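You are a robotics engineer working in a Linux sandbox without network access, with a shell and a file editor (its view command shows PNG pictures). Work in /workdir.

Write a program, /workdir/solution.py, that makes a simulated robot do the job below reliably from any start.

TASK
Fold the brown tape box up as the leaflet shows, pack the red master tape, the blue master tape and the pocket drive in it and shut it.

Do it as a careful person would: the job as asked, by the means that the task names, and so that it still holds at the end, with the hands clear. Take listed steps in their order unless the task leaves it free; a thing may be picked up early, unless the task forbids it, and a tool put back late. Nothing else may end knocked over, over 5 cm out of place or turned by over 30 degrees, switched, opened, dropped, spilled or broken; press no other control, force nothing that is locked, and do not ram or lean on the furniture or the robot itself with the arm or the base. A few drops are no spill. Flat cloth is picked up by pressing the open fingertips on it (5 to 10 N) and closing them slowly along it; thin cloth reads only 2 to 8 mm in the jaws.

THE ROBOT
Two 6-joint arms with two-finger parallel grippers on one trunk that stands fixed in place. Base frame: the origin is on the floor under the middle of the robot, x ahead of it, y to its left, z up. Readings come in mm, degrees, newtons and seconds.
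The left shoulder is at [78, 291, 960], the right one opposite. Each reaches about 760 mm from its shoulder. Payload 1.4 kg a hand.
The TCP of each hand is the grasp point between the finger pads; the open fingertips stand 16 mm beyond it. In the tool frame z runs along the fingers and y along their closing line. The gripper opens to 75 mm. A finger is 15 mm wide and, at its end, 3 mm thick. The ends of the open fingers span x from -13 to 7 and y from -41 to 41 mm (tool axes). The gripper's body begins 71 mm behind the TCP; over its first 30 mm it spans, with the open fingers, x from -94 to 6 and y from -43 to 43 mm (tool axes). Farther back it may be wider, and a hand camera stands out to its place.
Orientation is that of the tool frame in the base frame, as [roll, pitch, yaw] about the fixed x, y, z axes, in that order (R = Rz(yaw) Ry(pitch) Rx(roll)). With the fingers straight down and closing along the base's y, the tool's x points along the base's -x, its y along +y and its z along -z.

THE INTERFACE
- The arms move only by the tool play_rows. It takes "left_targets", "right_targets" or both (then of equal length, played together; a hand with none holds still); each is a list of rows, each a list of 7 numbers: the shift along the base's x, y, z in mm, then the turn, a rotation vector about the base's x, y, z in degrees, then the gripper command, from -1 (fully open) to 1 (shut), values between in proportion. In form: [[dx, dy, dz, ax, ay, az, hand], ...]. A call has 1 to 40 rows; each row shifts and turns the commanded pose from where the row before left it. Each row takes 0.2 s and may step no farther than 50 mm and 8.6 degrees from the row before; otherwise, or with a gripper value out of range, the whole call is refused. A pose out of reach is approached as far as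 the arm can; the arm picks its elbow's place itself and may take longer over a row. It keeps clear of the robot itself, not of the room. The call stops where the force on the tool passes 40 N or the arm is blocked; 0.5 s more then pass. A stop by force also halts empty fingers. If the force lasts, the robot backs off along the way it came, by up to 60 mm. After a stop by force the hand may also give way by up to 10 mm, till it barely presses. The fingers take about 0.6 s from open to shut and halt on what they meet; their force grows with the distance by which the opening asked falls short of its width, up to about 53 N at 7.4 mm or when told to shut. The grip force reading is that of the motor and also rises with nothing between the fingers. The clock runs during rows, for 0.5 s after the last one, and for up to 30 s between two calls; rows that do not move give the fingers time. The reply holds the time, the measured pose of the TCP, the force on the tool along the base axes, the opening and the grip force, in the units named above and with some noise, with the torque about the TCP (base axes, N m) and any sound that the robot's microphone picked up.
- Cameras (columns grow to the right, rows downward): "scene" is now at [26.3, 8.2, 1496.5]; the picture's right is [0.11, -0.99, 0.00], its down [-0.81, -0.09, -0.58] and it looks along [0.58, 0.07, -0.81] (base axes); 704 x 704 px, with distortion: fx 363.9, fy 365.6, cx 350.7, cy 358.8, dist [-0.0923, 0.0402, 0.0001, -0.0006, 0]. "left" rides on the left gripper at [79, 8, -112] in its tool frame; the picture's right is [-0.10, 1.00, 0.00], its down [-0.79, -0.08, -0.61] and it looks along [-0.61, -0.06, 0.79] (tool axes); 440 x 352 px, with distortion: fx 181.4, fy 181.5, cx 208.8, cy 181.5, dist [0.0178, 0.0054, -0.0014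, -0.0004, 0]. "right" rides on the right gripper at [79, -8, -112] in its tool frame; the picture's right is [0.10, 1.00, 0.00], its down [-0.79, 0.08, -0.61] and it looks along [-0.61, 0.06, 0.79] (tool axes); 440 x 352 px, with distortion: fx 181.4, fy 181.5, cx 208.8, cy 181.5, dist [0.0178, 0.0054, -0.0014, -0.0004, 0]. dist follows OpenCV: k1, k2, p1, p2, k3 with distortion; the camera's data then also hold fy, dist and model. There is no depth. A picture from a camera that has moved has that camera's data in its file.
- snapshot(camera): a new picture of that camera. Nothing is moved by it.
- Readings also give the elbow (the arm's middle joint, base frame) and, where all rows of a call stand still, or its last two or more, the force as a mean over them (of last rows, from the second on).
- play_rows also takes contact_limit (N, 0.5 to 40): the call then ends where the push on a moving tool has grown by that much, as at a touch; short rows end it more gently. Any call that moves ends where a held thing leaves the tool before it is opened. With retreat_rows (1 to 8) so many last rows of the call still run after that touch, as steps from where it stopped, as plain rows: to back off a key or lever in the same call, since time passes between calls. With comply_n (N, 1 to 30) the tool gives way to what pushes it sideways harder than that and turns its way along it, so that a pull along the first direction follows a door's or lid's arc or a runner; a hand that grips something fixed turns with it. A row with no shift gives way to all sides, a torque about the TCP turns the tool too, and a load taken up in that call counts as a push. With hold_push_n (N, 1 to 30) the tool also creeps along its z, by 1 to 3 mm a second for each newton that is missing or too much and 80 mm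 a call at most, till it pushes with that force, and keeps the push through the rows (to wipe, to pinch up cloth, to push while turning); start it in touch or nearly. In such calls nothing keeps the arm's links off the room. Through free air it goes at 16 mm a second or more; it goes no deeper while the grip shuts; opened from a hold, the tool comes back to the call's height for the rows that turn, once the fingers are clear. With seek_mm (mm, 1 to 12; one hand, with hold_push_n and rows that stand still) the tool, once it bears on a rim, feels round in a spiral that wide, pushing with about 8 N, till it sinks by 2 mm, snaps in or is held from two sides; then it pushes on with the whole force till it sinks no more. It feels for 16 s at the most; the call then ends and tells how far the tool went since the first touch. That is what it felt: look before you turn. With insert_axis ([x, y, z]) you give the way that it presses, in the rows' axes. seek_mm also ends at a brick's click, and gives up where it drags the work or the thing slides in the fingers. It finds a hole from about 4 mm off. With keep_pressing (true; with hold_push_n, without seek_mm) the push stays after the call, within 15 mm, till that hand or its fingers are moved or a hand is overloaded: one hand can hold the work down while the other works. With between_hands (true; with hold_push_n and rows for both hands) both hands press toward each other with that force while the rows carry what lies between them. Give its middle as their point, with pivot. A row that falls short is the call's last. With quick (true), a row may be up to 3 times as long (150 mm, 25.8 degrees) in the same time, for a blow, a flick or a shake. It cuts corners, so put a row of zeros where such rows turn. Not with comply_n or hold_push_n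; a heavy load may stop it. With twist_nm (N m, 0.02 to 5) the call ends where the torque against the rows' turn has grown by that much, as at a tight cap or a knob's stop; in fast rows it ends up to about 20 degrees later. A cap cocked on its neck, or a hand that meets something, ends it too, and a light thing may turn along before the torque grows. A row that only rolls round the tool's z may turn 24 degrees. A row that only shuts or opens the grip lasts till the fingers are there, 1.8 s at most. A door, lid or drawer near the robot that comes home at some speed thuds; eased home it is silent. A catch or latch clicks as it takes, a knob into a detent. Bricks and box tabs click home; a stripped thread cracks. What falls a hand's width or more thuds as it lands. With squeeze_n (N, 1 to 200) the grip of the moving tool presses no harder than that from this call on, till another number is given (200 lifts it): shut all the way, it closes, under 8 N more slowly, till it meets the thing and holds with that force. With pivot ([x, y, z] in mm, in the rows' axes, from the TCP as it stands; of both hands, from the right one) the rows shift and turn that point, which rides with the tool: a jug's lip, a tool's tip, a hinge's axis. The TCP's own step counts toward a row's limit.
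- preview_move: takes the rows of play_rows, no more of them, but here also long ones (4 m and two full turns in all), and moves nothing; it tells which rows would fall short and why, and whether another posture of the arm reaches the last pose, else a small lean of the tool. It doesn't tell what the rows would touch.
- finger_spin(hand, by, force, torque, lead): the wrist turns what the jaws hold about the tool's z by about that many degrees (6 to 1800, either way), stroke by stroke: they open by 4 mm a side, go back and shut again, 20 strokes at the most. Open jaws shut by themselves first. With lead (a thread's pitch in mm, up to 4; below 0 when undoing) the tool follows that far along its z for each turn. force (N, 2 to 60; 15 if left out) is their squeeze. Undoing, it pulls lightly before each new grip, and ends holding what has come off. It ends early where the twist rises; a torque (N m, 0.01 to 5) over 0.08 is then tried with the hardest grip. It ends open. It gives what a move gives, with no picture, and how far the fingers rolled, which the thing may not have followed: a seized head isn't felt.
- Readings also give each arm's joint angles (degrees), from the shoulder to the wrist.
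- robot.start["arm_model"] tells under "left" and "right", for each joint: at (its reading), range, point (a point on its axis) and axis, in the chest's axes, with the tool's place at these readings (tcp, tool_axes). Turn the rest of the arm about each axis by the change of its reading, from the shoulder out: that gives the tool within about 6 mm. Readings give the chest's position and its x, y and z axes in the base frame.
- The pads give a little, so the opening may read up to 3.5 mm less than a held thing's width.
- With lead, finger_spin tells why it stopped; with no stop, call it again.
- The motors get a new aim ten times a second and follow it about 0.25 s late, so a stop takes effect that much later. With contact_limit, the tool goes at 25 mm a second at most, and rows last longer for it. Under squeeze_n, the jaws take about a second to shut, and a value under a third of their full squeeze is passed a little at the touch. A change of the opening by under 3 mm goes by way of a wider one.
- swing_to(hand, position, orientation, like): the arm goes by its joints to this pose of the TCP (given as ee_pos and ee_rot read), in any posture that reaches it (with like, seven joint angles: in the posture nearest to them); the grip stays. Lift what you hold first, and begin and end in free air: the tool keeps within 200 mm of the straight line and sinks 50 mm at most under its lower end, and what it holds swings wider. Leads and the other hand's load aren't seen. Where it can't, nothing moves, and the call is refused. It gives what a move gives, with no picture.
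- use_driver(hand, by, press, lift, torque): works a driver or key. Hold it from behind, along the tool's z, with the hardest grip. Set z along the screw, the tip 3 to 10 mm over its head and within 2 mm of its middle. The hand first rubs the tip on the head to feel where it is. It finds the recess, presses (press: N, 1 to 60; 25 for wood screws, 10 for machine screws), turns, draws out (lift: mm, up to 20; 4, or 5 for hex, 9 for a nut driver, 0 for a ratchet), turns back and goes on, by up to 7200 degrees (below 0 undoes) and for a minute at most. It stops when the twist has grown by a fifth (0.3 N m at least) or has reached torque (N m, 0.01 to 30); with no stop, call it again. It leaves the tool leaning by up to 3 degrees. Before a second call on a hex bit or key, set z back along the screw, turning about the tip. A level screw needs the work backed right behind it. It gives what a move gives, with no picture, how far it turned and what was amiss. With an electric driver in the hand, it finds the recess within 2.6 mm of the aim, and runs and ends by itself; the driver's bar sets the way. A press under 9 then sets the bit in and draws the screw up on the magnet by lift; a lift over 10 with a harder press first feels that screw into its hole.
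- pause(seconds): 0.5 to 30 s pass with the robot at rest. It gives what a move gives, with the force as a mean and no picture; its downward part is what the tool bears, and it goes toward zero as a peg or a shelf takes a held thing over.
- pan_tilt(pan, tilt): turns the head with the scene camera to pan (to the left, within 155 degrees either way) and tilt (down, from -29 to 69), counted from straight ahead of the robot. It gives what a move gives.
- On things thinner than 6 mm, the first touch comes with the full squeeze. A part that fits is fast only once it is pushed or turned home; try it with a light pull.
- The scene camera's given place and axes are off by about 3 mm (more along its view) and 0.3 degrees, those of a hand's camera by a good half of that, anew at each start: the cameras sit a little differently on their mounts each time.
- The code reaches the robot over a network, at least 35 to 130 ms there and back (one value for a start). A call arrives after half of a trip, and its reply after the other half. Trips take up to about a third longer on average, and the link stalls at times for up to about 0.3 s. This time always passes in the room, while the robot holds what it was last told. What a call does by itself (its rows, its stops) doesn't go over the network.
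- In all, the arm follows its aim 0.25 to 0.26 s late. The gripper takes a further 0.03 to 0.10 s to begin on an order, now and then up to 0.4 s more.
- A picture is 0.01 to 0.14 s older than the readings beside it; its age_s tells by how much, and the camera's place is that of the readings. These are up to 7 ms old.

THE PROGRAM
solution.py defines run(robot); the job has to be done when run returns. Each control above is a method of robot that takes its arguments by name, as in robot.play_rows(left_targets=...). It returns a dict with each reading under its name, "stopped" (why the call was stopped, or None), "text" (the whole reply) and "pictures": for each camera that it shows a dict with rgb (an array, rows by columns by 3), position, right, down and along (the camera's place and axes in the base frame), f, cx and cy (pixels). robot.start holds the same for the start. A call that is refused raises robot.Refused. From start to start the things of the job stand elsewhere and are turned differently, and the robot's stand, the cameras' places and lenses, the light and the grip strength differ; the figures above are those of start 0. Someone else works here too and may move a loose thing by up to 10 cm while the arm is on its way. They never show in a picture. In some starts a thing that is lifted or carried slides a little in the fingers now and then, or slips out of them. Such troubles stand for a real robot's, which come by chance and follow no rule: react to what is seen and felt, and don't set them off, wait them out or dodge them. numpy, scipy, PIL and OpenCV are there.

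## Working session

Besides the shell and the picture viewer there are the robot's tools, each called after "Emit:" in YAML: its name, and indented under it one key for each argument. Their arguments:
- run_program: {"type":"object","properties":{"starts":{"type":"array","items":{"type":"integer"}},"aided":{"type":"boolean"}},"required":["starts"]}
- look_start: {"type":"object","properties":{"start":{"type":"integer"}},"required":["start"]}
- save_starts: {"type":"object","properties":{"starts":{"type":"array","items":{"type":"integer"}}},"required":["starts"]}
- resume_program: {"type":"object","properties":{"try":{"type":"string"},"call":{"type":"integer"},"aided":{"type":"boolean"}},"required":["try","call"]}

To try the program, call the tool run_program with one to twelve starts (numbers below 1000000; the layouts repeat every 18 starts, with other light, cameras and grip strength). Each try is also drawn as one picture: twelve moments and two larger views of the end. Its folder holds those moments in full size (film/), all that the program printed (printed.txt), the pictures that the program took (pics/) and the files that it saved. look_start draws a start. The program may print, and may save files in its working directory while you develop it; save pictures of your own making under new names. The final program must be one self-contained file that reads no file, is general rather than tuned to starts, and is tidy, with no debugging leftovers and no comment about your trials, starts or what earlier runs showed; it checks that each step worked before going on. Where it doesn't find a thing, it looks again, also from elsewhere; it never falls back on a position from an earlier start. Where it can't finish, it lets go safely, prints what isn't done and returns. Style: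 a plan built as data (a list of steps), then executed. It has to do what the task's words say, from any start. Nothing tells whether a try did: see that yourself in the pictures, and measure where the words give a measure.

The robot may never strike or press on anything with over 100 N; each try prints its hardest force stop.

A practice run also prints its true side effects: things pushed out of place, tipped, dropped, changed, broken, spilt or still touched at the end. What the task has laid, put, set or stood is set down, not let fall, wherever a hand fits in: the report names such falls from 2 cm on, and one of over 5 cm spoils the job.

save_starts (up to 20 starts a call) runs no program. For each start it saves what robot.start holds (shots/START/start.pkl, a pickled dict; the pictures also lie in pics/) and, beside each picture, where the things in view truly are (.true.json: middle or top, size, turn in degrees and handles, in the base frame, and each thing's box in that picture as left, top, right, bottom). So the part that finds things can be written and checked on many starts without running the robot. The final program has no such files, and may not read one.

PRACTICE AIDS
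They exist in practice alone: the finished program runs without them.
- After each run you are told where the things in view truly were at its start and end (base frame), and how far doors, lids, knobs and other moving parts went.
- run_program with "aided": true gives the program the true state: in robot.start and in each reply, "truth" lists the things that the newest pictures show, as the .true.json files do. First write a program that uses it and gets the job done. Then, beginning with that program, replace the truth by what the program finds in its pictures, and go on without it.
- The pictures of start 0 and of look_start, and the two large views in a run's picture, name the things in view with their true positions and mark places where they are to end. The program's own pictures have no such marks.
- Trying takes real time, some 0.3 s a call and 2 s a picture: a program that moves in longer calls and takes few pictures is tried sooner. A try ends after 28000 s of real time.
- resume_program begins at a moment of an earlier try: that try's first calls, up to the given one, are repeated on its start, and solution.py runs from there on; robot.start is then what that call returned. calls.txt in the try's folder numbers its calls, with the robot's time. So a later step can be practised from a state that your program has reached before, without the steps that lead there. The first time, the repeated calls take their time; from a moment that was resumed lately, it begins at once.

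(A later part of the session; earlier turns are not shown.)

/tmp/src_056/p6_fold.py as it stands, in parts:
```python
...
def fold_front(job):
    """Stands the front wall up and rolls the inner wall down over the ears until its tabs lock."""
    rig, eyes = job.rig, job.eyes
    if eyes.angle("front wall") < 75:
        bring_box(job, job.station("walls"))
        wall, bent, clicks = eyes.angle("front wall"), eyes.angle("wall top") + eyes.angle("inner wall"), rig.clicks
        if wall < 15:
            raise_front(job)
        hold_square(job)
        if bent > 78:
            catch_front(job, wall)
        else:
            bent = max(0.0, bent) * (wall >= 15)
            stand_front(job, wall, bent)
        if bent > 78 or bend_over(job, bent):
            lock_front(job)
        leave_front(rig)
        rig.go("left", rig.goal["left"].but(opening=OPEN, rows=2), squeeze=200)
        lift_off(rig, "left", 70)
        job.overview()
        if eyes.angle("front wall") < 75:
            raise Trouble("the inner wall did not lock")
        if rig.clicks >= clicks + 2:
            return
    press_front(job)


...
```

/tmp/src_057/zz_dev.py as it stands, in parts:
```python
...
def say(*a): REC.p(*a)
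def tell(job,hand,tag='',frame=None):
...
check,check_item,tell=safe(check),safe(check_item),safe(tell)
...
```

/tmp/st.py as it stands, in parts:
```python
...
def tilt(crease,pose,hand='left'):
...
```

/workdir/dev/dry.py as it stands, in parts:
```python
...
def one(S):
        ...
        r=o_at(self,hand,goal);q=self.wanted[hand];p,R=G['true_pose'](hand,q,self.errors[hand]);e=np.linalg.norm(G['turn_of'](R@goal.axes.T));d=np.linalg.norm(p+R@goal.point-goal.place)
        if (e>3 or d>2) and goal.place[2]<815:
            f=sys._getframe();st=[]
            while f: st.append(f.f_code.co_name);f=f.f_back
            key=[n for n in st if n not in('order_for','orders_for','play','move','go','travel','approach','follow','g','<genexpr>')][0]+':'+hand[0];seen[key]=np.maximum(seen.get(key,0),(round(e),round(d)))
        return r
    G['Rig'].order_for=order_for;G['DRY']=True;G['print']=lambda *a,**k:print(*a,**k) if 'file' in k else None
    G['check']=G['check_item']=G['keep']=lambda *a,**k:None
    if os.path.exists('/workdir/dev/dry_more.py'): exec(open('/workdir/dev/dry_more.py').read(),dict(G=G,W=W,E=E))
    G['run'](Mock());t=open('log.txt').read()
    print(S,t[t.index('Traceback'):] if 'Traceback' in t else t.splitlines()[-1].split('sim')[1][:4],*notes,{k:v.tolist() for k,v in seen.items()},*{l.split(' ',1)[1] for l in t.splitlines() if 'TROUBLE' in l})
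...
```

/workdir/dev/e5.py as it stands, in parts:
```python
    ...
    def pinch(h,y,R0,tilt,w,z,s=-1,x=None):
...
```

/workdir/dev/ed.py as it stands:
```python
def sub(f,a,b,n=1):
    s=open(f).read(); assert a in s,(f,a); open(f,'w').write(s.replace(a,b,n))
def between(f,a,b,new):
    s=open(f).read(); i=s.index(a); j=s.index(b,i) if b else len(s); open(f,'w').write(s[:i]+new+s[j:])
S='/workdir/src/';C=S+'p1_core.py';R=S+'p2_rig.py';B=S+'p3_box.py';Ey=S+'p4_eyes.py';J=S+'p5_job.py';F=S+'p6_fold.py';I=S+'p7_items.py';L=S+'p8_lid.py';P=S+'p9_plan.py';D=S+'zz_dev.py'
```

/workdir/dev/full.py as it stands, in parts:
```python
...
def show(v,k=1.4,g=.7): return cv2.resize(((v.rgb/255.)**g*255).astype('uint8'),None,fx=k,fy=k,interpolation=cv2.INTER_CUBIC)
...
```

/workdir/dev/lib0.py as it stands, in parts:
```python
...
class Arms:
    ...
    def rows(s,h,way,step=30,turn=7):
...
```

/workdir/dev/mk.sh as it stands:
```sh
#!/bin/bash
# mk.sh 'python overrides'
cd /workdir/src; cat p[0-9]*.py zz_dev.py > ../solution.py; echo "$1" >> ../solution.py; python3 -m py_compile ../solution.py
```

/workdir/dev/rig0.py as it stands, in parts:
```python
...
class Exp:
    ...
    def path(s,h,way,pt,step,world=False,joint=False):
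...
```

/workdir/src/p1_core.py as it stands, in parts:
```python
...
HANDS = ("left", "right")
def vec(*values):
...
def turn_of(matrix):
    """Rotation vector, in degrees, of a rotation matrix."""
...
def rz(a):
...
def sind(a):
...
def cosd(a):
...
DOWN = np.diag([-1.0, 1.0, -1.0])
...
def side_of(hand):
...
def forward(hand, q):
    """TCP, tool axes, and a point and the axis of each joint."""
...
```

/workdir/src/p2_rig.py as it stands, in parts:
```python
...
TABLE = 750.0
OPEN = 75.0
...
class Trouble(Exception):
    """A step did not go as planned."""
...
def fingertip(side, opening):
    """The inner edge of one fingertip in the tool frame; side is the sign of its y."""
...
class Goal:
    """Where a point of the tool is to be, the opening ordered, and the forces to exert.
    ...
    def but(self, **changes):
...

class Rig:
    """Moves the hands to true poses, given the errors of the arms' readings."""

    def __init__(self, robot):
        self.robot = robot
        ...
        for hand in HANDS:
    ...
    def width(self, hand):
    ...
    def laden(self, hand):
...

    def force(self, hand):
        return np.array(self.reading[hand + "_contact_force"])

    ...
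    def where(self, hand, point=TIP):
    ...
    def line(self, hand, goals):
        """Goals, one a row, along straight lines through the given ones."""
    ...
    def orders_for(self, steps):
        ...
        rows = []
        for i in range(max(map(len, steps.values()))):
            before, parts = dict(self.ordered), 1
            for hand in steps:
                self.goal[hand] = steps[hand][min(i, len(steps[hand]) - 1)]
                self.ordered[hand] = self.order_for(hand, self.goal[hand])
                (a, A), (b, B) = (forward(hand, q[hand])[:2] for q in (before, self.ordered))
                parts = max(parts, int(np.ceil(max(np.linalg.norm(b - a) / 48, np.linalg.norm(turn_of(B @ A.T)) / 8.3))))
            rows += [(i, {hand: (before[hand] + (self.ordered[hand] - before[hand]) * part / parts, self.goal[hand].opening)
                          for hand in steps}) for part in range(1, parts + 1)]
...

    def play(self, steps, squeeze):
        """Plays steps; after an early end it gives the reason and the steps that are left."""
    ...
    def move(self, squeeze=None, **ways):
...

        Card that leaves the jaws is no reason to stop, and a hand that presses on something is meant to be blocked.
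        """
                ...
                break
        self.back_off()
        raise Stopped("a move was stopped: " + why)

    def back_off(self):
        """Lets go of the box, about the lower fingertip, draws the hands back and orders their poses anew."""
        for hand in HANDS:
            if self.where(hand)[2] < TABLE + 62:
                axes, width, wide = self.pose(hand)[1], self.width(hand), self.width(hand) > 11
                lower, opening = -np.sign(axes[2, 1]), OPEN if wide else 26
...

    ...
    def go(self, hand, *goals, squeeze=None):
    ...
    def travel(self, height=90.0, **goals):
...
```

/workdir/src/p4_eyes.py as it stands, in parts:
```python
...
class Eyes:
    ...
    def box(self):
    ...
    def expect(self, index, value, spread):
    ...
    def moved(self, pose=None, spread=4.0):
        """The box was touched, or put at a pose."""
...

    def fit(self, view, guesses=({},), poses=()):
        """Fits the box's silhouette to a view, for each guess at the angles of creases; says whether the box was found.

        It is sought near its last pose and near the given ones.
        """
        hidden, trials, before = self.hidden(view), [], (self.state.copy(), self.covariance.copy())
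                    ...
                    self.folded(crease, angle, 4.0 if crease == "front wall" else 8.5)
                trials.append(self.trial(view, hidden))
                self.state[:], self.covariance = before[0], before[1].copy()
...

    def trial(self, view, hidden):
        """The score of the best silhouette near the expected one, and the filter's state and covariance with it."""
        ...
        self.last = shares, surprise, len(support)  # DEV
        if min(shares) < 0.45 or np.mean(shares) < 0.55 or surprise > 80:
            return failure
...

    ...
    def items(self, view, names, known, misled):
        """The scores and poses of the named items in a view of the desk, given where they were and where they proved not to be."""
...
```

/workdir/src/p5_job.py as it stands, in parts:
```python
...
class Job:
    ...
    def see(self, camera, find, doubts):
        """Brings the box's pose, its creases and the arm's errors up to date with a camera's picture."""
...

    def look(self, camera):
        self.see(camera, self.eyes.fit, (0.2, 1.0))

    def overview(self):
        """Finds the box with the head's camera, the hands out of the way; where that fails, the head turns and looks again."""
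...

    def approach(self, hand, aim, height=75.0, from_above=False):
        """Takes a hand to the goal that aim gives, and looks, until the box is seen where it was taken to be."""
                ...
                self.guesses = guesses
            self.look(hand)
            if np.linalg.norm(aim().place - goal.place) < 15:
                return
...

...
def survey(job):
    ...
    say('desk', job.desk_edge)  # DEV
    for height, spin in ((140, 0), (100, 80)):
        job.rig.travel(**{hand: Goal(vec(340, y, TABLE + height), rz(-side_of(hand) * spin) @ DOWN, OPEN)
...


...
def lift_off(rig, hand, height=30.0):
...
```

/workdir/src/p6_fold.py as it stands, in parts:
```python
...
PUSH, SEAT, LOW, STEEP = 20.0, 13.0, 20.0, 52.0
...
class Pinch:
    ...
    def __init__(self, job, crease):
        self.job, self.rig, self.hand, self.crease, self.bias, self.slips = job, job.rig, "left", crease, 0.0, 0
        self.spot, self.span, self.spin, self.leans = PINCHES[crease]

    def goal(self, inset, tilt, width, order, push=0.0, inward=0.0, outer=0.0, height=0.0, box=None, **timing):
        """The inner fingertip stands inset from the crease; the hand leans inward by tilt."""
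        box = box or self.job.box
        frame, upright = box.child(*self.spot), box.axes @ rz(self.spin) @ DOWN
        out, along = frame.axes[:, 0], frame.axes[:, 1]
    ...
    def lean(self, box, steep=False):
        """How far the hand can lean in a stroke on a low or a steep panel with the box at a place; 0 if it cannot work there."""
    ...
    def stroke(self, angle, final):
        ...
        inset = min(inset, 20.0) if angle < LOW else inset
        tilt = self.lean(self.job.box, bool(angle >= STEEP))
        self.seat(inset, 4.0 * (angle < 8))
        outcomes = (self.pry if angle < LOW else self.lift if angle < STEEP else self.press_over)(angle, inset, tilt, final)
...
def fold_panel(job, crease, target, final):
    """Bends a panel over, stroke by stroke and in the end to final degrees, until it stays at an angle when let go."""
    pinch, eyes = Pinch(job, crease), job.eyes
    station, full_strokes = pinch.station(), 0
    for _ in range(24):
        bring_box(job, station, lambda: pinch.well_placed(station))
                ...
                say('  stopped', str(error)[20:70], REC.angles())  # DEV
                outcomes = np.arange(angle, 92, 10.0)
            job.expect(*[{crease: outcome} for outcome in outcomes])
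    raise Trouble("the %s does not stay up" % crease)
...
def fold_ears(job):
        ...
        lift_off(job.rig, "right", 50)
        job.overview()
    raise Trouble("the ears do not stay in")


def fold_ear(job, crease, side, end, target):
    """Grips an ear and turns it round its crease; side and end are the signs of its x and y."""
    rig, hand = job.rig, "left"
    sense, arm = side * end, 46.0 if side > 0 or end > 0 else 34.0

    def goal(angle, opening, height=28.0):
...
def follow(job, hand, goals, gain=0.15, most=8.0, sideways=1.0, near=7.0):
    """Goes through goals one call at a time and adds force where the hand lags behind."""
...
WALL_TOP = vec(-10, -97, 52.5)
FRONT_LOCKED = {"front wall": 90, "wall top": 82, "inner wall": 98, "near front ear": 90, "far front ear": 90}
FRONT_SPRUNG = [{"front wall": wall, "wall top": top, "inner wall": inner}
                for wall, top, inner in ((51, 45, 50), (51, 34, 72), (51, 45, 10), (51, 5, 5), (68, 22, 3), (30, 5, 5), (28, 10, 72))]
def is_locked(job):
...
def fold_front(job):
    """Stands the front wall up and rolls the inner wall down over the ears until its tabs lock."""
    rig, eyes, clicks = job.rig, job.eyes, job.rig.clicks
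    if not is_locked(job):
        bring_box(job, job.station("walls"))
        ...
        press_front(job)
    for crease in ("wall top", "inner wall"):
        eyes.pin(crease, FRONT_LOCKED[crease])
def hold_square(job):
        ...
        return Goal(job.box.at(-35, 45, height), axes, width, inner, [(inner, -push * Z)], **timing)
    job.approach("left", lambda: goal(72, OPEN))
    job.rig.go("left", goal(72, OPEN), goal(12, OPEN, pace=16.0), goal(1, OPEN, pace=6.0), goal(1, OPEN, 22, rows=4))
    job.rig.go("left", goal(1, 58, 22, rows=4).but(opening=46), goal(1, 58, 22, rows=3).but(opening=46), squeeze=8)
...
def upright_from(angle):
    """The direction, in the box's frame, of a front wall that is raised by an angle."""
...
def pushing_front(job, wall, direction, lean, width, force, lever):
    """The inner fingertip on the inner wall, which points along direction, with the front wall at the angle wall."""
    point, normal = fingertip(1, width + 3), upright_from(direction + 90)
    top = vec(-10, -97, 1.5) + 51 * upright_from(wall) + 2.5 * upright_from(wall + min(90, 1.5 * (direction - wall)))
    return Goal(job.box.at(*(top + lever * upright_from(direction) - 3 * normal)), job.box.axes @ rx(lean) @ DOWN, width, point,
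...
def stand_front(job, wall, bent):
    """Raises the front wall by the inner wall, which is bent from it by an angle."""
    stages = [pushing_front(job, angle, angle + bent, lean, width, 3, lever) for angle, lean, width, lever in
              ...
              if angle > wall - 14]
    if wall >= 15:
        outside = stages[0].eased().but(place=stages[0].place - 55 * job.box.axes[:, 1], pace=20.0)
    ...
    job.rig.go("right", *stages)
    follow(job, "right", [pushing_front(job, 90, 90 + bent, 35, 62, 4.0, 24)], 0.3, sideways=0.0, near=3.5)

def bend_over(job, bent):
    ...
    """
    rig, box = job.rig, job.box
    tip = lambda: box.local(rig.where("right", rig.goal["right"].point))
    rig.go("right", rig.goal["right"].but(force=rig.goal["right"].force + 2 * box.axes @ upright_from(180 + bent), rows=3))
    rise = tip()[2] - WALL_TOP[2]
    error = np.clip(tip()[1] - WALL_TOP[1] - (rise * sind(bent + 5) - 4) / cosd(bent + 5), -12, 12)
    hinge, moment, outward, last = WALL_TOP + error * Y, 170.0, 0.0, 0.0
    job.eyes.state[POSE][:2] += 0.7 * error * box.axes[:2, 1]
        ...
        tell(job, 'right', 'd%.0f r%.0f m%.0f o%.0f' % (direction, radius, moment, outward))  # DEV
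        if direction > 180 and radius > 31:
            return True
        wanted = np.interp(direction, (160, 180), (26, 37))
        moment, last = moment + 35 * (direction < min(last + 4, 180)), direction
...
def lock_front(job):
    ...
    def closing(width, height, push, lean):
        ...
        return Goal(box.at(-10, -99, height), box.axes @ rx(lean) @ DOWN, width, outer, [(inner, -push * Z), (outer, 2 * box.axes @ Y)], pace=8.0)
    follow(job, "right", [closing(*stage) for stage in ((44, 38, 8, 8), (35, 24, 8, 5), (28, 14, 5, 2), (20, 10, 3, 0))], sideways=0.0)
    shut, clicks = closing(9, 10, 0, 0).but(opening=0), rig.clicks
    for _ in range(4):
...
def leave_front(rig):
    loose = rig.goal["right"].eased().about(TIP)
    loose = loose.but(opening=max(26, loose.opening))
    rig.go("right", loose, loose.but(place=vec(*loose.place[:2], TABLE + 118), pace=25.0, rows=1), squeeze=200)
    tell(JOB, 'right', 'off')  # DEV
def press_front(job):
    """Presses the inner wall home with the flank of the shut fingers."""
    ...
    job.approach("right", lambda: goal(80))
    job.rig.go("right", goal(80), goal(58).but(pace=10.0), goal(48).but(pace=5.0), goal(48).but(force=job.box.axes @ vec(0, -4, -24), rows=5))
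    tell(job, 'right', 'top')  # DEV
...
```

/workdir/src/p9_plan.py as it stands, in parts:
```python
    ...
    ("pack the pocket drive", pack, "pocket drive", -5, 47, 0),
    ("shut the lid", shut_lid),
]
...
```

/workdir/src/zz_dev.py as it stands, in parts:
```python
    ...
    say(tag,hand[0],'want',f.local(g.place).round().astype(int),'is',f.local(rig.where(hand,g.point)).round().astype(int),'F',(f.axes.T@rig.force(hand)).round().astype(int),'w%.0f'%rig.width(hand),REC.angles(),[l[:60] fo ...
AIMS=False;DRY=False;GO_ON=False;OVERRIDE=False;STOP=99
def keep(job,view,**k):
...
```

```bash
cd /workdir; cp -r src /tmp/src_059; cat > /tmp/e.py <<'E'
import sys;sys.path.insert(0,'/workdir/dev')
from ed import *
# rows
sub(R,'''class Rig:
''','''def fits_rows(hand, start, end, count):
    """Whether the way between two sets of joint angles may be gone in so many rows."""
    poses = [forward(hand, q)[:2] for q in np.linspace(start, end, count + 1)]
    return all(np.linalg.norm(b - a) < 48 and np.linalg.norm(turn_of(B @ A.T)) < 8.3 for (a, A), (b, B) in zip(poses, poses[1:]))


class Rig:
''')
sub(R,'''            before, parts = dict(self.ordered), 1
''','''            before = dict(self.ordered)
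''')
between(R,'''                (a, A), (b, B) = (forward(hand, q[hand])''','''            rows += [(i,''','''            parts = next(count for count in itertools.count(1) if all(fits_rows(hand, before[hand], self.ordered[hand], count) for hand in steps))
''')
between(R,'''        Card that leaves the jaws is no reason''','''        self.back_off()
        raise Stopped''','''        A hand that presses on something is meant to be blocked. Card that leaves the jaws is no reason to stop;
        if it keeps doing so, it is barely touched, and the jaws give it room.
        """
        steps = {hand: self.line(hand, goals) for hand, goals in ways.items()}
        for again in range(6):
            why, steps = self.play(steps, squeeze)
            if not why:
                return
            pressing = any(np.linalg.norm(left[0].force) > 6.5 for left in steps.values())
            say('  (%s)' % why[30:60].strip())  # DEV
            if "blocked" in why and pressing:
                if max(map(len, steps.values())) == 1:
                    return
            elif self.carrying or "left the tool" not in why:
                break
            elif again:
                hand = "left" if "left hand" in why else "right"
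                steps[hand] = [goal.but(opening=goal.opening + 3.5 * (goal.opening > 6)) for goal in steps[hand]]
''')
sub(R,'''            if self.where(hand)[2] < TABLE + 62:
''','''            if self.where(hand)[2] < TABLE + 62 or self.grips_card(hand):
''')
sub(R,'''    def force(self, hand):
''','''    def grips_card(self, hand):
        return not self.laden(hand) and self.width(hand) > self.goal[hand].opening + 1.5

    def force(self, hand):
''')
# eyes
sub(Ey,'''    def fit(self, view, guesses=({},), poses=()):''','''    def fit(self, view, guesses=({},), poses=(), least=0.45):''')
sub(Ey,'''        It is sought near its last pose and near the given ones.
''','''        It is sought near its last pose and near the given ones; least is the share of its edges that has to show.
''')
sub(Ey,'self.trial(view, hidden))','self.trial(view, hidden, least))')
sub(Ey,'def trial(self, view, hidden):','def trial(self, view, hidden, least):')
sub(Ey,'if min(shares) < 0.45 or np.mean(shares) < 0.55 or','if min(shares) < least or np.mean(shares) < least + 0.1 or')
sub(J,'''    def look(self, camera):
        self.see(camera, self.eyes.fit, (0.2, 1.0))
''','''    def look(self, camera, least=0.45):
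        self.see(camera, lambda view, guesses: self.eyes.fit(view, guesses, least=least), (0.2, 1.0))
''')
sub(J,'height=75.0, from_above=False):','height=75.0, from_above=False, least=0.45):')
sub(J,'''            self.look(hand)
            if np''','''            self.look(hand, least)
            if np''')
between(J,'''    for height, spin in ((140, 0), (100, 80)):''','''    job.overview()
    job.eyes.trust''','''    left = max(230.0, job.box.origin[1] + 20)
    for height, spin in ((140, 0), (100, 80)):
        job.rig.travel(**{hand: Goal(vec(340, y, TABLE + height), rz(-side_of(hand) * spin) @ DOWN, OPEN)
                          for hand, y in zip(HANDS, (left, left - 300))})
        for hand in HANDS:
            with contextlib.suppress(Trouble):
                job.look(hand)
''')
# front wall
sub(F,'''    job.approach("left", lambda: goal(72, OPEN))
''','''    job.approach("left", lambda: goal(72, OPEN), least=0.33)
''')
sub(F,'''    rig, eyes, clicks = job.rig, job.eyes, job.rig.clicks
''','''    rig, eyes = job.rig, job.eyes
''')
between(F,'''        job.overview()
        if not is_locked(job):
            raise Trouble("the inner wall did not lock")
    if rig.clicks''','''    for crease in ("wall top", "inner wall"):''','''        job.overview()
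    if is_locked(job):
        press_front(job)
        job.expect(FRONT_LOCKED, *FRONT_SPRUNG)
        job.overview()
    if not is_locked(job):
        raise Trouble("the inner wall did not lock")
''')
between(F,'''    job.rig.go("right", goal(80), goal(58)''',None,'''    pressing = goal(48).but(force=job.box.axes @ vec(0, -4, -24), rows=5)
    job.rig.go("right", goal(80), goal(58).but(pace=10.0), goal(48).but(pace=5.0), pressing, pressing.but(rows=12))
    tell(job, 'right', 'top')  # DEV
    lift_off(job.rig, "right", 35)
    job.eyes.moved()
''')
sub(F,'''    point, normal = fingertip(1, width + 3), upright_from(direction + 90)
''','''    point, normal = fingertip(1, width + 3), upright_from(min(direction, 125) + 90)
''')
between(F,'''    """Raises the front wall by the inner wall, which is bent''','''    if wall >= 15:''','''    """Raises the front wall by the inner wall; where that is bent from it already, it is pushed close to the crease."""
    closer, firmer = np.interp(bent, (20, 50), (0, 10)), np.interp(bent, (20, 50), (0, 1.5))
    stages = [pushing_front(job, angle, angle + bent, lean, width, 3 + firmer, lever - closer) for angle, lean, width, lever in
              ((8, 52, 0, 34), (20, 52, 0, 32), (32, 48, 0, 30), (44, 42, 0, 28), (56, 35, 10, 26), (68, 35, 30, 25), (80, 35, 50, 24))
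              if angle > wall - 14]
''')
sub(F,'35, 62, 4.0, 24)]','35, 62, 4 + firmer, 24 - closer)]')
sub(F,'''    error = np.clip(tip()[1] - WALL_TOP[1] - (rise * sind(bent + 5) - 4) / cosd(bent + 5), -12, 12)
''','''    felt = np.clip(tip()[1] - WALL_TOP[1] - (rise * sind(bent + 5) - 4) / cosd(bent + 5), -12, 12)
    error = 4 + (felt - 4) * cosd(bent) ** 2
''')
sub(F,'''        if direction > 180 and radius > 31:
            return True
''','''        if direction > 194 or (direction > 180 and radius > 31):
            return radius < 55
''')
sub(F,'''    follow(job, "right", [closing(*stage) for stage in ((44, 38, 8, 8), (35, 24, 8, 5), (28, 14, 5, 2), (20, 10, 3, 0))], sideways=0.0)
''','''    for width, *stage in ((44, 38, 8, 8), (35, 24, 8, 5), (28, 14, 5, 2), (20, 10, 3, 0)):
        follow(job, "right", [closing(width, *stage)], sideways=0.0, keep=width < 44)
        if rig.width("right") > width + 10:
            raise Trouble("the inner wall is jammed in the jaws")
''')
sub(F,'''    loose = loose.but(opening=max(26, loose.opening))
''','''    loose = loose.but(opening=max(26, min(OPEN, rig.width("right") + 14)))
''')
sub(P,'''    ("shut the lid", shut_lid),''','''    ("press the front wall home", press_front),
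    ("shut the lid", shut_lid),''')
E
python3 /tmp/e.py; grep -n "def follow" -A14 src/p6_fold.py
```

```text
242:def follow(job, hand, goals, gain=0.15, most=8.0, sideways=1.0, near=7.0):
243-    """Goes through goals one call at a time and adds force where the hand lags behind."""
244-    rig, extra = job.rig, np.zeros(3)
245-    for goal in goals:
246-        for _ in range(3):
247-            rig.go(hand, goal.but(force=goal.force + extra))
248-            lag = (goal.place + FLEX * (goal.force + extra) - rig.where(hand, goal.point)) * vec(sideways, sideways, 1)
249-            tell(job, hand, 'f%s' % (job.box.axes.T @ extra)[1:].round())  # DEV
250-            extra = np.clip(extra + gain * lag, -most, most)
251-            if np.linalg.norm(lag) < near:
252-                break
253-
254-
255-WALL_TOP = vec(-10, -97, 52.5)
256-FRONT_LOCKED = {"front wall": 90, "wall top": 82, "inner wall": 98, "near front ear": 90, "far front ear": 90}
```

```bash
cd /workdir; cat > /tmp/e.py <<'E'
import sys;sys.path.insert(0,'/workdir/dev')
from ed import *
between(F,'''    for width, *stage in ((44, 38''','''    shut, clicks =''','''    follow(job, "right", [closing(*stage) for stage in ((44, 38, 8, 8), (35, 24, 8, 5), (28, 14, 5, 2), (20, 10, 3, 0))], sideways=0.0)
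    if sabotage(2): return  # DEV
''')
sub(F,'''            extra = np.clip(extra + gain * lag, -most, most)
''','''            if rig.width(hand) > goal.opening + 10:
                raise Trouble("card is jammed in the jaws")
            extra = np.clip(extra + gain * lag, -most, most)
''')
sub(F,'''    rig, box = job.rig, job.box

    def closing(''','''    rig, box = job.rig, job.box
    if sabotage(1): return  # DEV

    def closing(''')
sub(D,'''AIMS=False;''','''SAB={}
def sabotage(k):
    if SAB.get(START)==k: SAB.pop(START);say('SABOTAGE',k);return True
AIMS=False;''')
# pinch relief
sub(F,'''self.crease, self.bias, self.slips = job, job.rig, "left", crease, 0.0, 0
''','''self.crease = job, job.rig, "left", crease
        self.bias, self.slips, self.relief = 0.0, 0, 0.0
''')
sub(F,'''        """The inner fingertip stands inset from the crease; the hand leans inward by tilt."""
        box = box or self.job.box
''','''        """The inner fingertip stands inset from the crease; the hand leans inward by tilt."""
        box, push = box or self.job.box, min(push, max(SEAT, push - self.relief))
''')
sub(F,'''        tilt = self.lean(self.job.box, bool(angle >= STEEP))
''','''        tilt = max(27.0, self.lean(self.job.box, bool(angle >= STEEP)) - self.relief)
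''')
sub(F,'''                outcomes = np.arange(angle, 92, 10.0)
''','''                outcomes, pinch.relief = np.arange(angle, 92, 10.0), min(6.0, pinch.relief + 2)
''')
sub(F,'''    """Bends a panel over, stroke by stroke and in the end to final degrees, until it stays at an angle when let go."""''','''    """Bends a panel over, stroke by stroke and in the end to final degrees, until it stays at an angle when let go.

    After a stroke that was stopped, the next ones push and lean a little less.
    """''')
E
python3 /tmp/e.py; grep -n "clicks" src/*.py; dev/mk.sh 'OVERRIDE=0;GO_ON=False'; cat dev/dry.py | head -60; python3 dev/dry.py 1 11 8 2>&1 | tail -12
```

```text
src/p2_rig.py:78:        self.reading, self.carrying, self.clicks, self.adrift = robot.start, None, 0, set()
src/p2_rig.py:185:            self.clicks += str(self.reading.get("heard")).count("click")
src/p6_fold.py:416:    shut, clicks = closing(9, 10, 0, 0).but(opening=0), rig.clicks
src/p6_fold.py:420:        if rig.clicks > clicks or rig.width("right") > 25:
import pickle,json,os,sys,types,numpy as np
os.makedirs('/tmp/dry',exist_ok=True);os.chdir('/tmp/dry')
EDGE={9:150,**{s:200 for s in(1,2,8,11,12,14)},4:250,16:250,6:350,17:350}
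def one(S):
    M=types.ModuleType('sol');G=M.__dict__
    exec(compile(open('/workdir/solution.py').read(),'solution.py','exec'),G);vec=G['vec']
    T=json.load(open(f'/workdir/shots/{S}/pics/000_scene.true.json'))['things']
    b=[t for t in T if t['name']=='brown tape box'][0];its=sorted([t for t in T if 'box' not in t['name']],key=lambda t:'drive' not in t['name'])
    W=dict(pose=vec(*b['centre'][:2],b['yaw']),items={n:vec(*t['centre'][:2],t['yaw']) for n,t in zip(G['ITEMS'],its)},held=None,ang={});notes=[]
    for n in G['ITEMS']: W['items'].setdefault(n,vec(500,-200,0))
    class Mock:
        class Refused(Exception):pass
        def __init__(s):
            s.start=pickle.load(open(f'/workdir/shots/{S}/start.pkl','rb'))
            s.P={h:list(G['forward'](h,np.array(s.start[h+'_joint angles'])[[0,1,3,4,5,6]])[:2]) for h in('left','right')};s.o=dict(s.start,stopped=None,text='')
        def play_rows(s,**k):
            o=dict(s.o)
            for h in('left','right'):
                rows=k.get(h+'_targets') or []
                for r in rows:
                    assert len(rows)<=40 and np.linalg.norm(r[:3])<=50 and np.linalg.norm(r[3:6])<=8.6 and abs(r[6])<=1,r
                    s.P[h]=[s.P[h][0]+r[:3],G['turn'](r[3:6])@s.P[h][1]];q,e=G['inverse'](h,*s.P[h])
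                    o[h+'_joint angles']=[*q[:2],0,*q[2:]];o[h+'_grip_width']=max(2.,37.5*(1-r[6]))
                    if h=='right' and r[6]==1 and W['held']: o[h+'_grip_width']=G['ITEMS'][W['held']][1]
            o['time']+=.2*max(len(k.get(h+'_targets') or []) for h in('left','right'))+.6;s.o=o;return dict(o)
        def swing_to(s,hand,position,orientation,like=None):
            s.P[hand]=[np.array(position),G['Rotation'].from_euler('xyz',orientation,degrees=True).as_matrix()];return s.play_rows(**{hand+'_targets':[[0]*6+[1-s.o[hand+'_grip_width']/37.5]]})
        def pause(s,seconds):s.o['time']+=seconds;return dict(s.o)
        def pan_tilt(s,**k):return dict(s.o)
        def snapshot(s,camera):return dict(pictures={camera:s.start['pictures'][camera]},time=s.o['time'])
    E=G['Eyes']
    def fit(s,v,g=({},),**k):
        s.state[:3]=W['pose']
        for crease,a in g[0].items(): s.folded(crease,W['ang'].get(crease,a))
        return True
    E.fit=E.locate=fit;E.take=lambda s,c:types.SimpleNamespace(camera=c);E.desk_edge=lambda s,v:EDGE.get(S,300)
    om=E.moved
    def moved(s,pose=None,spread=4):
        if pose is not None: W['pose']=pose.copy()
    E.moved=moved
    E.items=lambda s,v,names,*a,**k:{n:(.6,W['items'][n].copy()) for n in names}
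    def refine(s,v,n,*a,**k):
        if v.camera=='right': W['held']=n
        return .6,W['items'][n].copy()
    E.refine=refine
    def wrapf(name,after,holder=None):
        f=getattr(holder,name) if holder else G[name]
        def g(*a,**k): r=f(*a,**k);after(*a,**k);return r
        setattr(holder,name,g) if holder else G.__setitem__(name,g)
    def slid(rig,hand,goal,shift,*a):
        if hand=='left': notes.append('dragbox');W['pose'][:2]+=shift[:2]
        else: W['items'][W['held']][:2]+=shift[:2];notes.append('drag')
        W['held']=None
    def put(job,n,goal,*a): W['items'][n]=vec(*goal.place[:2],0);W['held']=None;notes.append('put')
    def stroked(p,a,*_):
        c=[n for n,v in G['PINCHES'].items() if v[0]==p.spot][0];W['ang'][c]=5 if a<2 else 22 if a<15 else 40 if a<30 else 65 if a<55 else 98
        if a<2: notes.append('%s:%d'%(G['SHORT'][c],p.lean(p.job.box)))
    wrapf('slide',slid);wrapf('set_down',put);wrapf('stroke',stroked,G['Pinch'])
    o_at=G['Rig'].order_for;seen={}
    def order_for(self,hand,goal):
1  107 drag put drag drag put dragbox fS:53 nS:45 fW:53 nW:43 fl:53 put put put {'lock_front:r': [4, 0]}
11  103 put drag put dragbox fS:53 nS:45 fW:53 nW:43 fl:53 put put put {'lock_front:r': [4, 0]}
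8  106 drag put put drag put dragbox fS:53 nS:43 fW:53 nW:43 fl:53 put put put {'lock_front:r': [4, 0]}
```

```bash
cd /workdir; dev/mk.sh 'OVERRIDE=0;GO_ON=False;STOP=6;SAB={109:1,114:1,118:1,106:1,126:1,128:1,131:1,133:1,135:2,137:2,138:2,141:2}'; python3 dev/dry.py 1 2>&1 | tail -2
```

```text
1  580 drag put drag drag put dragbox fS:53 nS:45 {'lock_front:r': [4, 0]}
```

Emit:
run_program:
  starts: [109,114,118,106,126,128,131,133,135,137,138,141]
  aided: true

```text
start 109: the program ran to its end; ended at 724 s after 359 calls; force stops 1, the hardest at 40 N; side effects: none; picture: runs/060_start109/film.png
truly, at the start (base frame, mm): brown tape box middle [331.0, 238.0, 751.0], turned -1.0 degrees; master tape middle [309.0, -217.0, 758.0], turned -99.0 degrees; brown tape box inside top [331.0, 239.0, 753.0], turned -1.0 degrees; master tape middle [509.0, -84.0, 758.0], turned -125.0 degrees; pocket drive middle [659.0, -80.0, 758.0], turned -162.0 degrees; brown tape box front wall middle [328.0, 115.0, 751.0], turned to -0.0 degrees (shut 90.0, open 0.0); brown tape box wall top middle [328.0, 87.0, 751.0], turned to -0.0 degrees (shut 90.0, open 0.0); brown tape box inner wall middle [327.0, 58.0, 751.0], turned to 0.0 degrees (shut 90.0, open 0.0); brown tape box left front ear middle [211.0, 118.0, 751.0], turned to -0.0 degrees (shut 90.0, open 0.0); brown tape box right front ear middle [445.0, 112.0, 751.0], turned to -0.0 degrees (shut 90.0, open 0.0); brown tape box left side middle [214.0, 241.0, 751.0], turned to 0.0 degrees (shut 90.0, open 0.0); brown tape box right side middle [448.0, 235.0, 751.0], turned to 0.0 degrees (shut 90.0, open 0.0); brown tape box back wall middle [334.0, 360.0, 751.0], turned to -0.0 degrees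 (shut 90.0, open 0.0); brown tape box left back ear middle [217.0, 362.0, 751.0], turned to 0.0 degrees (shut 90.0, open 0.0); brown tape box right back ear middle [451.0, 357.0, 751.0], turned to 0.0 degrees (shut 90.0, open 0.0); brown tape box lid middle [337.0, 477.0, 751.0], turned to 0.0 degrees (shut 90.0, open 0.0)
truly, at the end (base frame, mm): brown tape box middle [397.0, 130.0, 752.0], turned 6.0 degrees; master tape middle [309.0, -217.0, 758.0], turned -99.0 degrees; brown tape box inside top [397.0, 131.0, 753.0], turned 6.0 degrees; master tape middle [448.0, -225.0, 758.0], turned 178.0 degrees; pocket drive middle [454.0, -326.0, 758.0], turned 179.0 degrees; brown tape box left lid wing middle [264.0, 359.0, 752.0], turned to 0.2 degrees (shut 90.0, open 0.0); brown tape box lid flap middle [359.0, 479.0, 752.0], turned to 0.1 degrees (shut 90.0, open 0.0); brown tape box lid middle [371.0, 367.0, 751.0], turned to 0.1 degrees (shut 90.0, open 0.0); brown tape box left back ear middle [325.0, 214.0, 777.0], turned to 93.3 degrees (shut 90.0, open 0.0); brown tape box back wall middle [384.0, 251.0, 752.0], turned to -0.1 degrees (shut 90.0, open 0.0); brown tape box right lid wing middle [477.0, 382.0, 752.0], turned to 0.1 degrees (shut 90.0, open 0.0); brown tape box right back ear middle [450.0, 232.0, 778.0], turned to 84.8 degrees (shut 90.0, open 0.0); brown tape box left side middle [306.0, 120.0, 777.0], turned to 90.7 degrees (shut 90.0, open 0.0)
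truly, parts that move: brown tape box front wall turns from 90 (shut) to 0 (open) degrees: -0 at the start, -7.5 to 91.1 on the way, 89.4 at the end; brown tape box wall top turns from 90 (shut) to 0 (open) degrees: -0 at the start, -0.3 to 98.4 on the way, 87.5 at the end; brown tape box inner wall turns from 90 (shut) to 0 (open) degrees: 0 at the start, 0 to 110.3 on the way, 91.7 at the end; brown tape box left front ear turns from 90 (shut) to 0 (open) degrees: -0 at the start, -22.9 to 151.1 on the way, 89.6 at the end; brown tape box right front ear turns from 90 (shut) to 0 (open) degrees: -0 at the start, -23.6 to 146.9 on the way, 89.6 at the end; brown tape box left side turns from 90 (shut) to 0 (open) degrees: 0 at the start, 0 to 144.6 on the way, 90.7 at the end; brown tape box right side turns from 90 (shut) to 0 (open) degrees: 0 at the start, 0 to 146.6 on the way, 89.1 at the end; brown tape box back wall turns from 90 (shut) to 0 (open) degrees: -0 at the start, -0.7 to 1.7 on the way, -0.1 at the end
trouble: the inner wall did not lock
The box is folded, packed and shut.

start 114: the program ran to its end; ended at 783 s after 394 calls; force stops 2, the hardest at 40 N; side effects: none; picture: runs/060_start114/film.png
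truly, at the start (base frame, mm): brown tape box middle [478.0, 157.0, 751.0], turned 3.0 degrees; master tape middle [557.0, -254.0, 758.0], turned -25.0 degrees; brown tape box inside top [478.0, 159.0, 753.0], turned 3.0 degrees; master tape middle [648.0, -42.0, 758.0], turned 125.0 degrees; pocket drive middle [460.0, -130.0, 758.0], turned -90.0 degrees; brown tape box left side middle [361.0, 150.0, 751.0], turned to 0.0 degrees (shut 90.0, open 0.0); brown tape box left front ear middle [368.0, 28.0, 751.0], turned to -0.0 degrees (shut 90.0, open 0.0); brown tape box left back ear middle [354.0, 272.0, 751.0], turned to 0.0 degrees (shut 90.0, open 0.0); brown tape box front wall middle [485.0, 35.0, 751.0], turned to -0.0 degrees (shut 90.0, open 0.0); brown tape box back wall middle [471.0, 279.0, 751.0], turned to -0.0 degrees (shut 90.0, open 0.0); brown tape box wall top middle [487.0, 7.0, 751.0], turned to -0.0 degrees (shut 90.0, open 0.0); brown tape box inner wall middle [489.0, -22.0, 751.0], turned to 0.0 degrees (shut 90.0, open 0.0); brown tape box left lid wing middle [356.0, 393.0, 751.0], turned to 0.0 degrees (shut 90.0, open 0.0); brown tape box right side middle [595.0, 164.0, 751.0], turned to 0.0 degrees (shut 90.0, open 0.0); brown tape box lid middle [464.0, 396.0, 751.0], turned to 0.0 degrees (shut 90.0, open 0.0); brown tape box right front ear middle [602.0, 42.0, 751.0], turned to -0.0 degrees (shut 90.0, open 0.0)
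truly, at the end (base frame, mm): brown tape box middle [413.0, 125.0, 752.0], turned 0.0 degrees; master tape middle [501.0, -329.0, 758.0], turned -22.0 degrees; brown tape box inside top [413.0, 127.0, 753.0], turned 0.0 degrees; master tape middle [416.0, -410.0, 758.0], turned 0.0 degrees; pocket drive middle [441.0, -233.0, 758.0], turned -1.0 degrees; brown tape box left lid wing middle [304.0, 367.0, 751.0], turned to -0.0 degrees (shut 90.0, open 0.0); brown tape box lid flap middle [411.0, 477.0, 752.0], turned to 0.3 degrees (shut 90.0, open 0.0); brown tape box lid middle [412.0, 364.0, 751.0], turned to 0.1 degrees (shut 90.0, open 0.0); brown tape box left back ear middle [350.0, 216.0, 777.0], turned to 93.1 degrees (shut 90.0, open 0.0); brown tape box back wall middle [412.0, 247.0, 752.0], turned to -0.1 degrees (shut 90.0, open 0.0); brown tape box left side middle [322.0, 124.0, 777.0], turned to 90.7 degrees (shut 90.0, open 0.0); brown tape box right lid wing middle [519.0, 368.0, 752.0], turned to 0.2 degrees (shut 90.0, open 0.0); brown tape box right back ear middle [476.0, 220.0, 778.0], turned to 87.6 degrees (shut 90.0, open 0.0)
truly, parts that move: brown tape box left side turns from 90 (shut) to 0 (open) degrees: 0 at the start, 0 to 139.1 on the way, 90.7 at the end; brown tape box left front ear turns from 90 (shut) to 0 (open) degrees: -0 at the start, -9.3 to 151.8 on the way, 89.6 at the end; brown tape box left back ear turns from 90 (shut) to 0 (open) degrees: 0 at the start, -9.3 to 164.8 on the way, 93.1 at the end; brown tape box front wall turns from 90 (shut) to 0 (open) degrees: -0 at the start, -4 to 90.6 on the way, 89.4 at the end; brown tape box back wall turns from 90 (shut) to 0 (open) degrees: -0 at the start, -1.7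 to 1.6 on the way, -0.1 at the end; brown tape box wall top turns from 90 (shut) to 0 (open) degrees: -0 at the start, -0.2 to 98.2 on the way, 87.1 at the end; brown tape box inner wall turns from 90 (shut) to 0 (open) degrees: 0 at the start, 0 to 109.1 on the way, 92 at the end; brown tape box left lid wing turns from 90 (shut) to 0 (open) degrees: 0 at the start, 0 to 0 on the way, -0 at the end
trouble: a move was stopped: stopped in row 7 (right hand): the force on the tool passed its limit at 40 N (the readings are from after the stop); the commanded pose is now the measured one
trouble: the inner wall did not lock
The box is folded, packed and shut.

start 118: the program ran to its end; ended at 753 s after 395 calls; force stops 2, the hardest at 40 N; side effects: none; picture: runs/060_start118/film.png
truly, at the start (base frame, mm): brown tape box middle [530.0, 78.0, 751.0], turned 27.0 degrees; master tape middle [407.0, -374.0, 758.0], turned -90.0 degrees; brown tape box inside top [529.0, 80.0, 753.0], turned 27.0 degrees; master tape middle [476.0, -271.0, 758.0], turned -92.0 degrees; pocket drive middle [603.0, -180.0, 758.0], turned 155.0 degrees; brown tape box left back ear middle [370.0, 132.0, 751.0], turned to 0.0 degrees (shut 90.0, open 0.0); brown tape box left side middle [426.0, 24.0, 751.0], turned to 0.0 degrees (shut 90.0, open 0.0); brown tape box left lid wing middle [322.0, 244.0, 751.0], turned to 0.0 degrees (shut 90.0, open 0.0); brown tape box left front ear middle [482.0, -84.0, 751.0], turned to -0.0 degrees (shut 90.0, open 0.0); brown tape box back wall middle [473.0, 187.0, 751.0], turned to -0.0 degrees (shut 90.0, open 0.0); brown tape box lid middle [419.0, 291.0, 751.0], turned to 0.0 degrees (shut 90.0, open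 0.0); brown tape box wall top middle [599.0, -56.0, 751.0], turned to -0.0 degrees (shut 90.0, open 0.0); brown tape box inner wall middle [612.0, -81.0, 751.0], turned to -0.0 degrees (shut 90.0, open 0.0); brown tape box front wall middle [586.0, -30.0, 751.0], turned to -0.0 degrees (shut 90.0, open 0.0); brown tape box lid flap middle [367.0, 390.0, 751.0], turned to 0.0 degrees (shut 90.0, open 0.0); brown tape box right back ear middle [577.0, 240.0, 751.0], turned to 0.0 degrees (shut 90.0, open 0.0)
truly, at the end (base frame, mm): brown tape box middle [405.0, 124.0, 752.0], turned 0.0 degrees; master tape middle [407.0, -374.0, 758.0], turned -90.0 degrees; brown tape box inside top [405.0, 126.0, 753.0], turned 0.0 degrees; master tape middle [476.0, -271.0, 758.0], turned -92.0 degrees; pocket drive middle [383.0, -234.0, 758.0], turned -180.0 degrees; brown tape box left lid wing middle [297.0, 366.0, 752.0], turned to 0.0 degrees (shut 90.0, open 0.0); brown tape box lid flap middle [403.0, 476.0, 752.0], turned to 0.1 degrees (shut 90.0, open 0.0); brown tape box lid middle [404.0, 363.0, 751.0], turned to 0.1 degrees (shut 90.0, open 0.0); brown tape box left back ear middle [341.0, 215.0, 777.0], turned to 93.8 degrees (shut 90.0, open 0.0); brown tape box back wall middle [404.0, 246.0, 752.0], turned to -0.1 degrees (shut 90.0, open 0.0); brown tape box left side middle [313.0, 124.0, 777.0], turned to 90.3 degrees (shut 90.0, open 0.0); brown tape box right lid wing middle [511.0, 367.0, 752.0], turned to 0.0 degrees (shut 90.0, open 0.0); brown tape box right back ear middle [468.0, 218.0, 778.0], turned to 89.9 degrees (shut 90.0, open 0.0)
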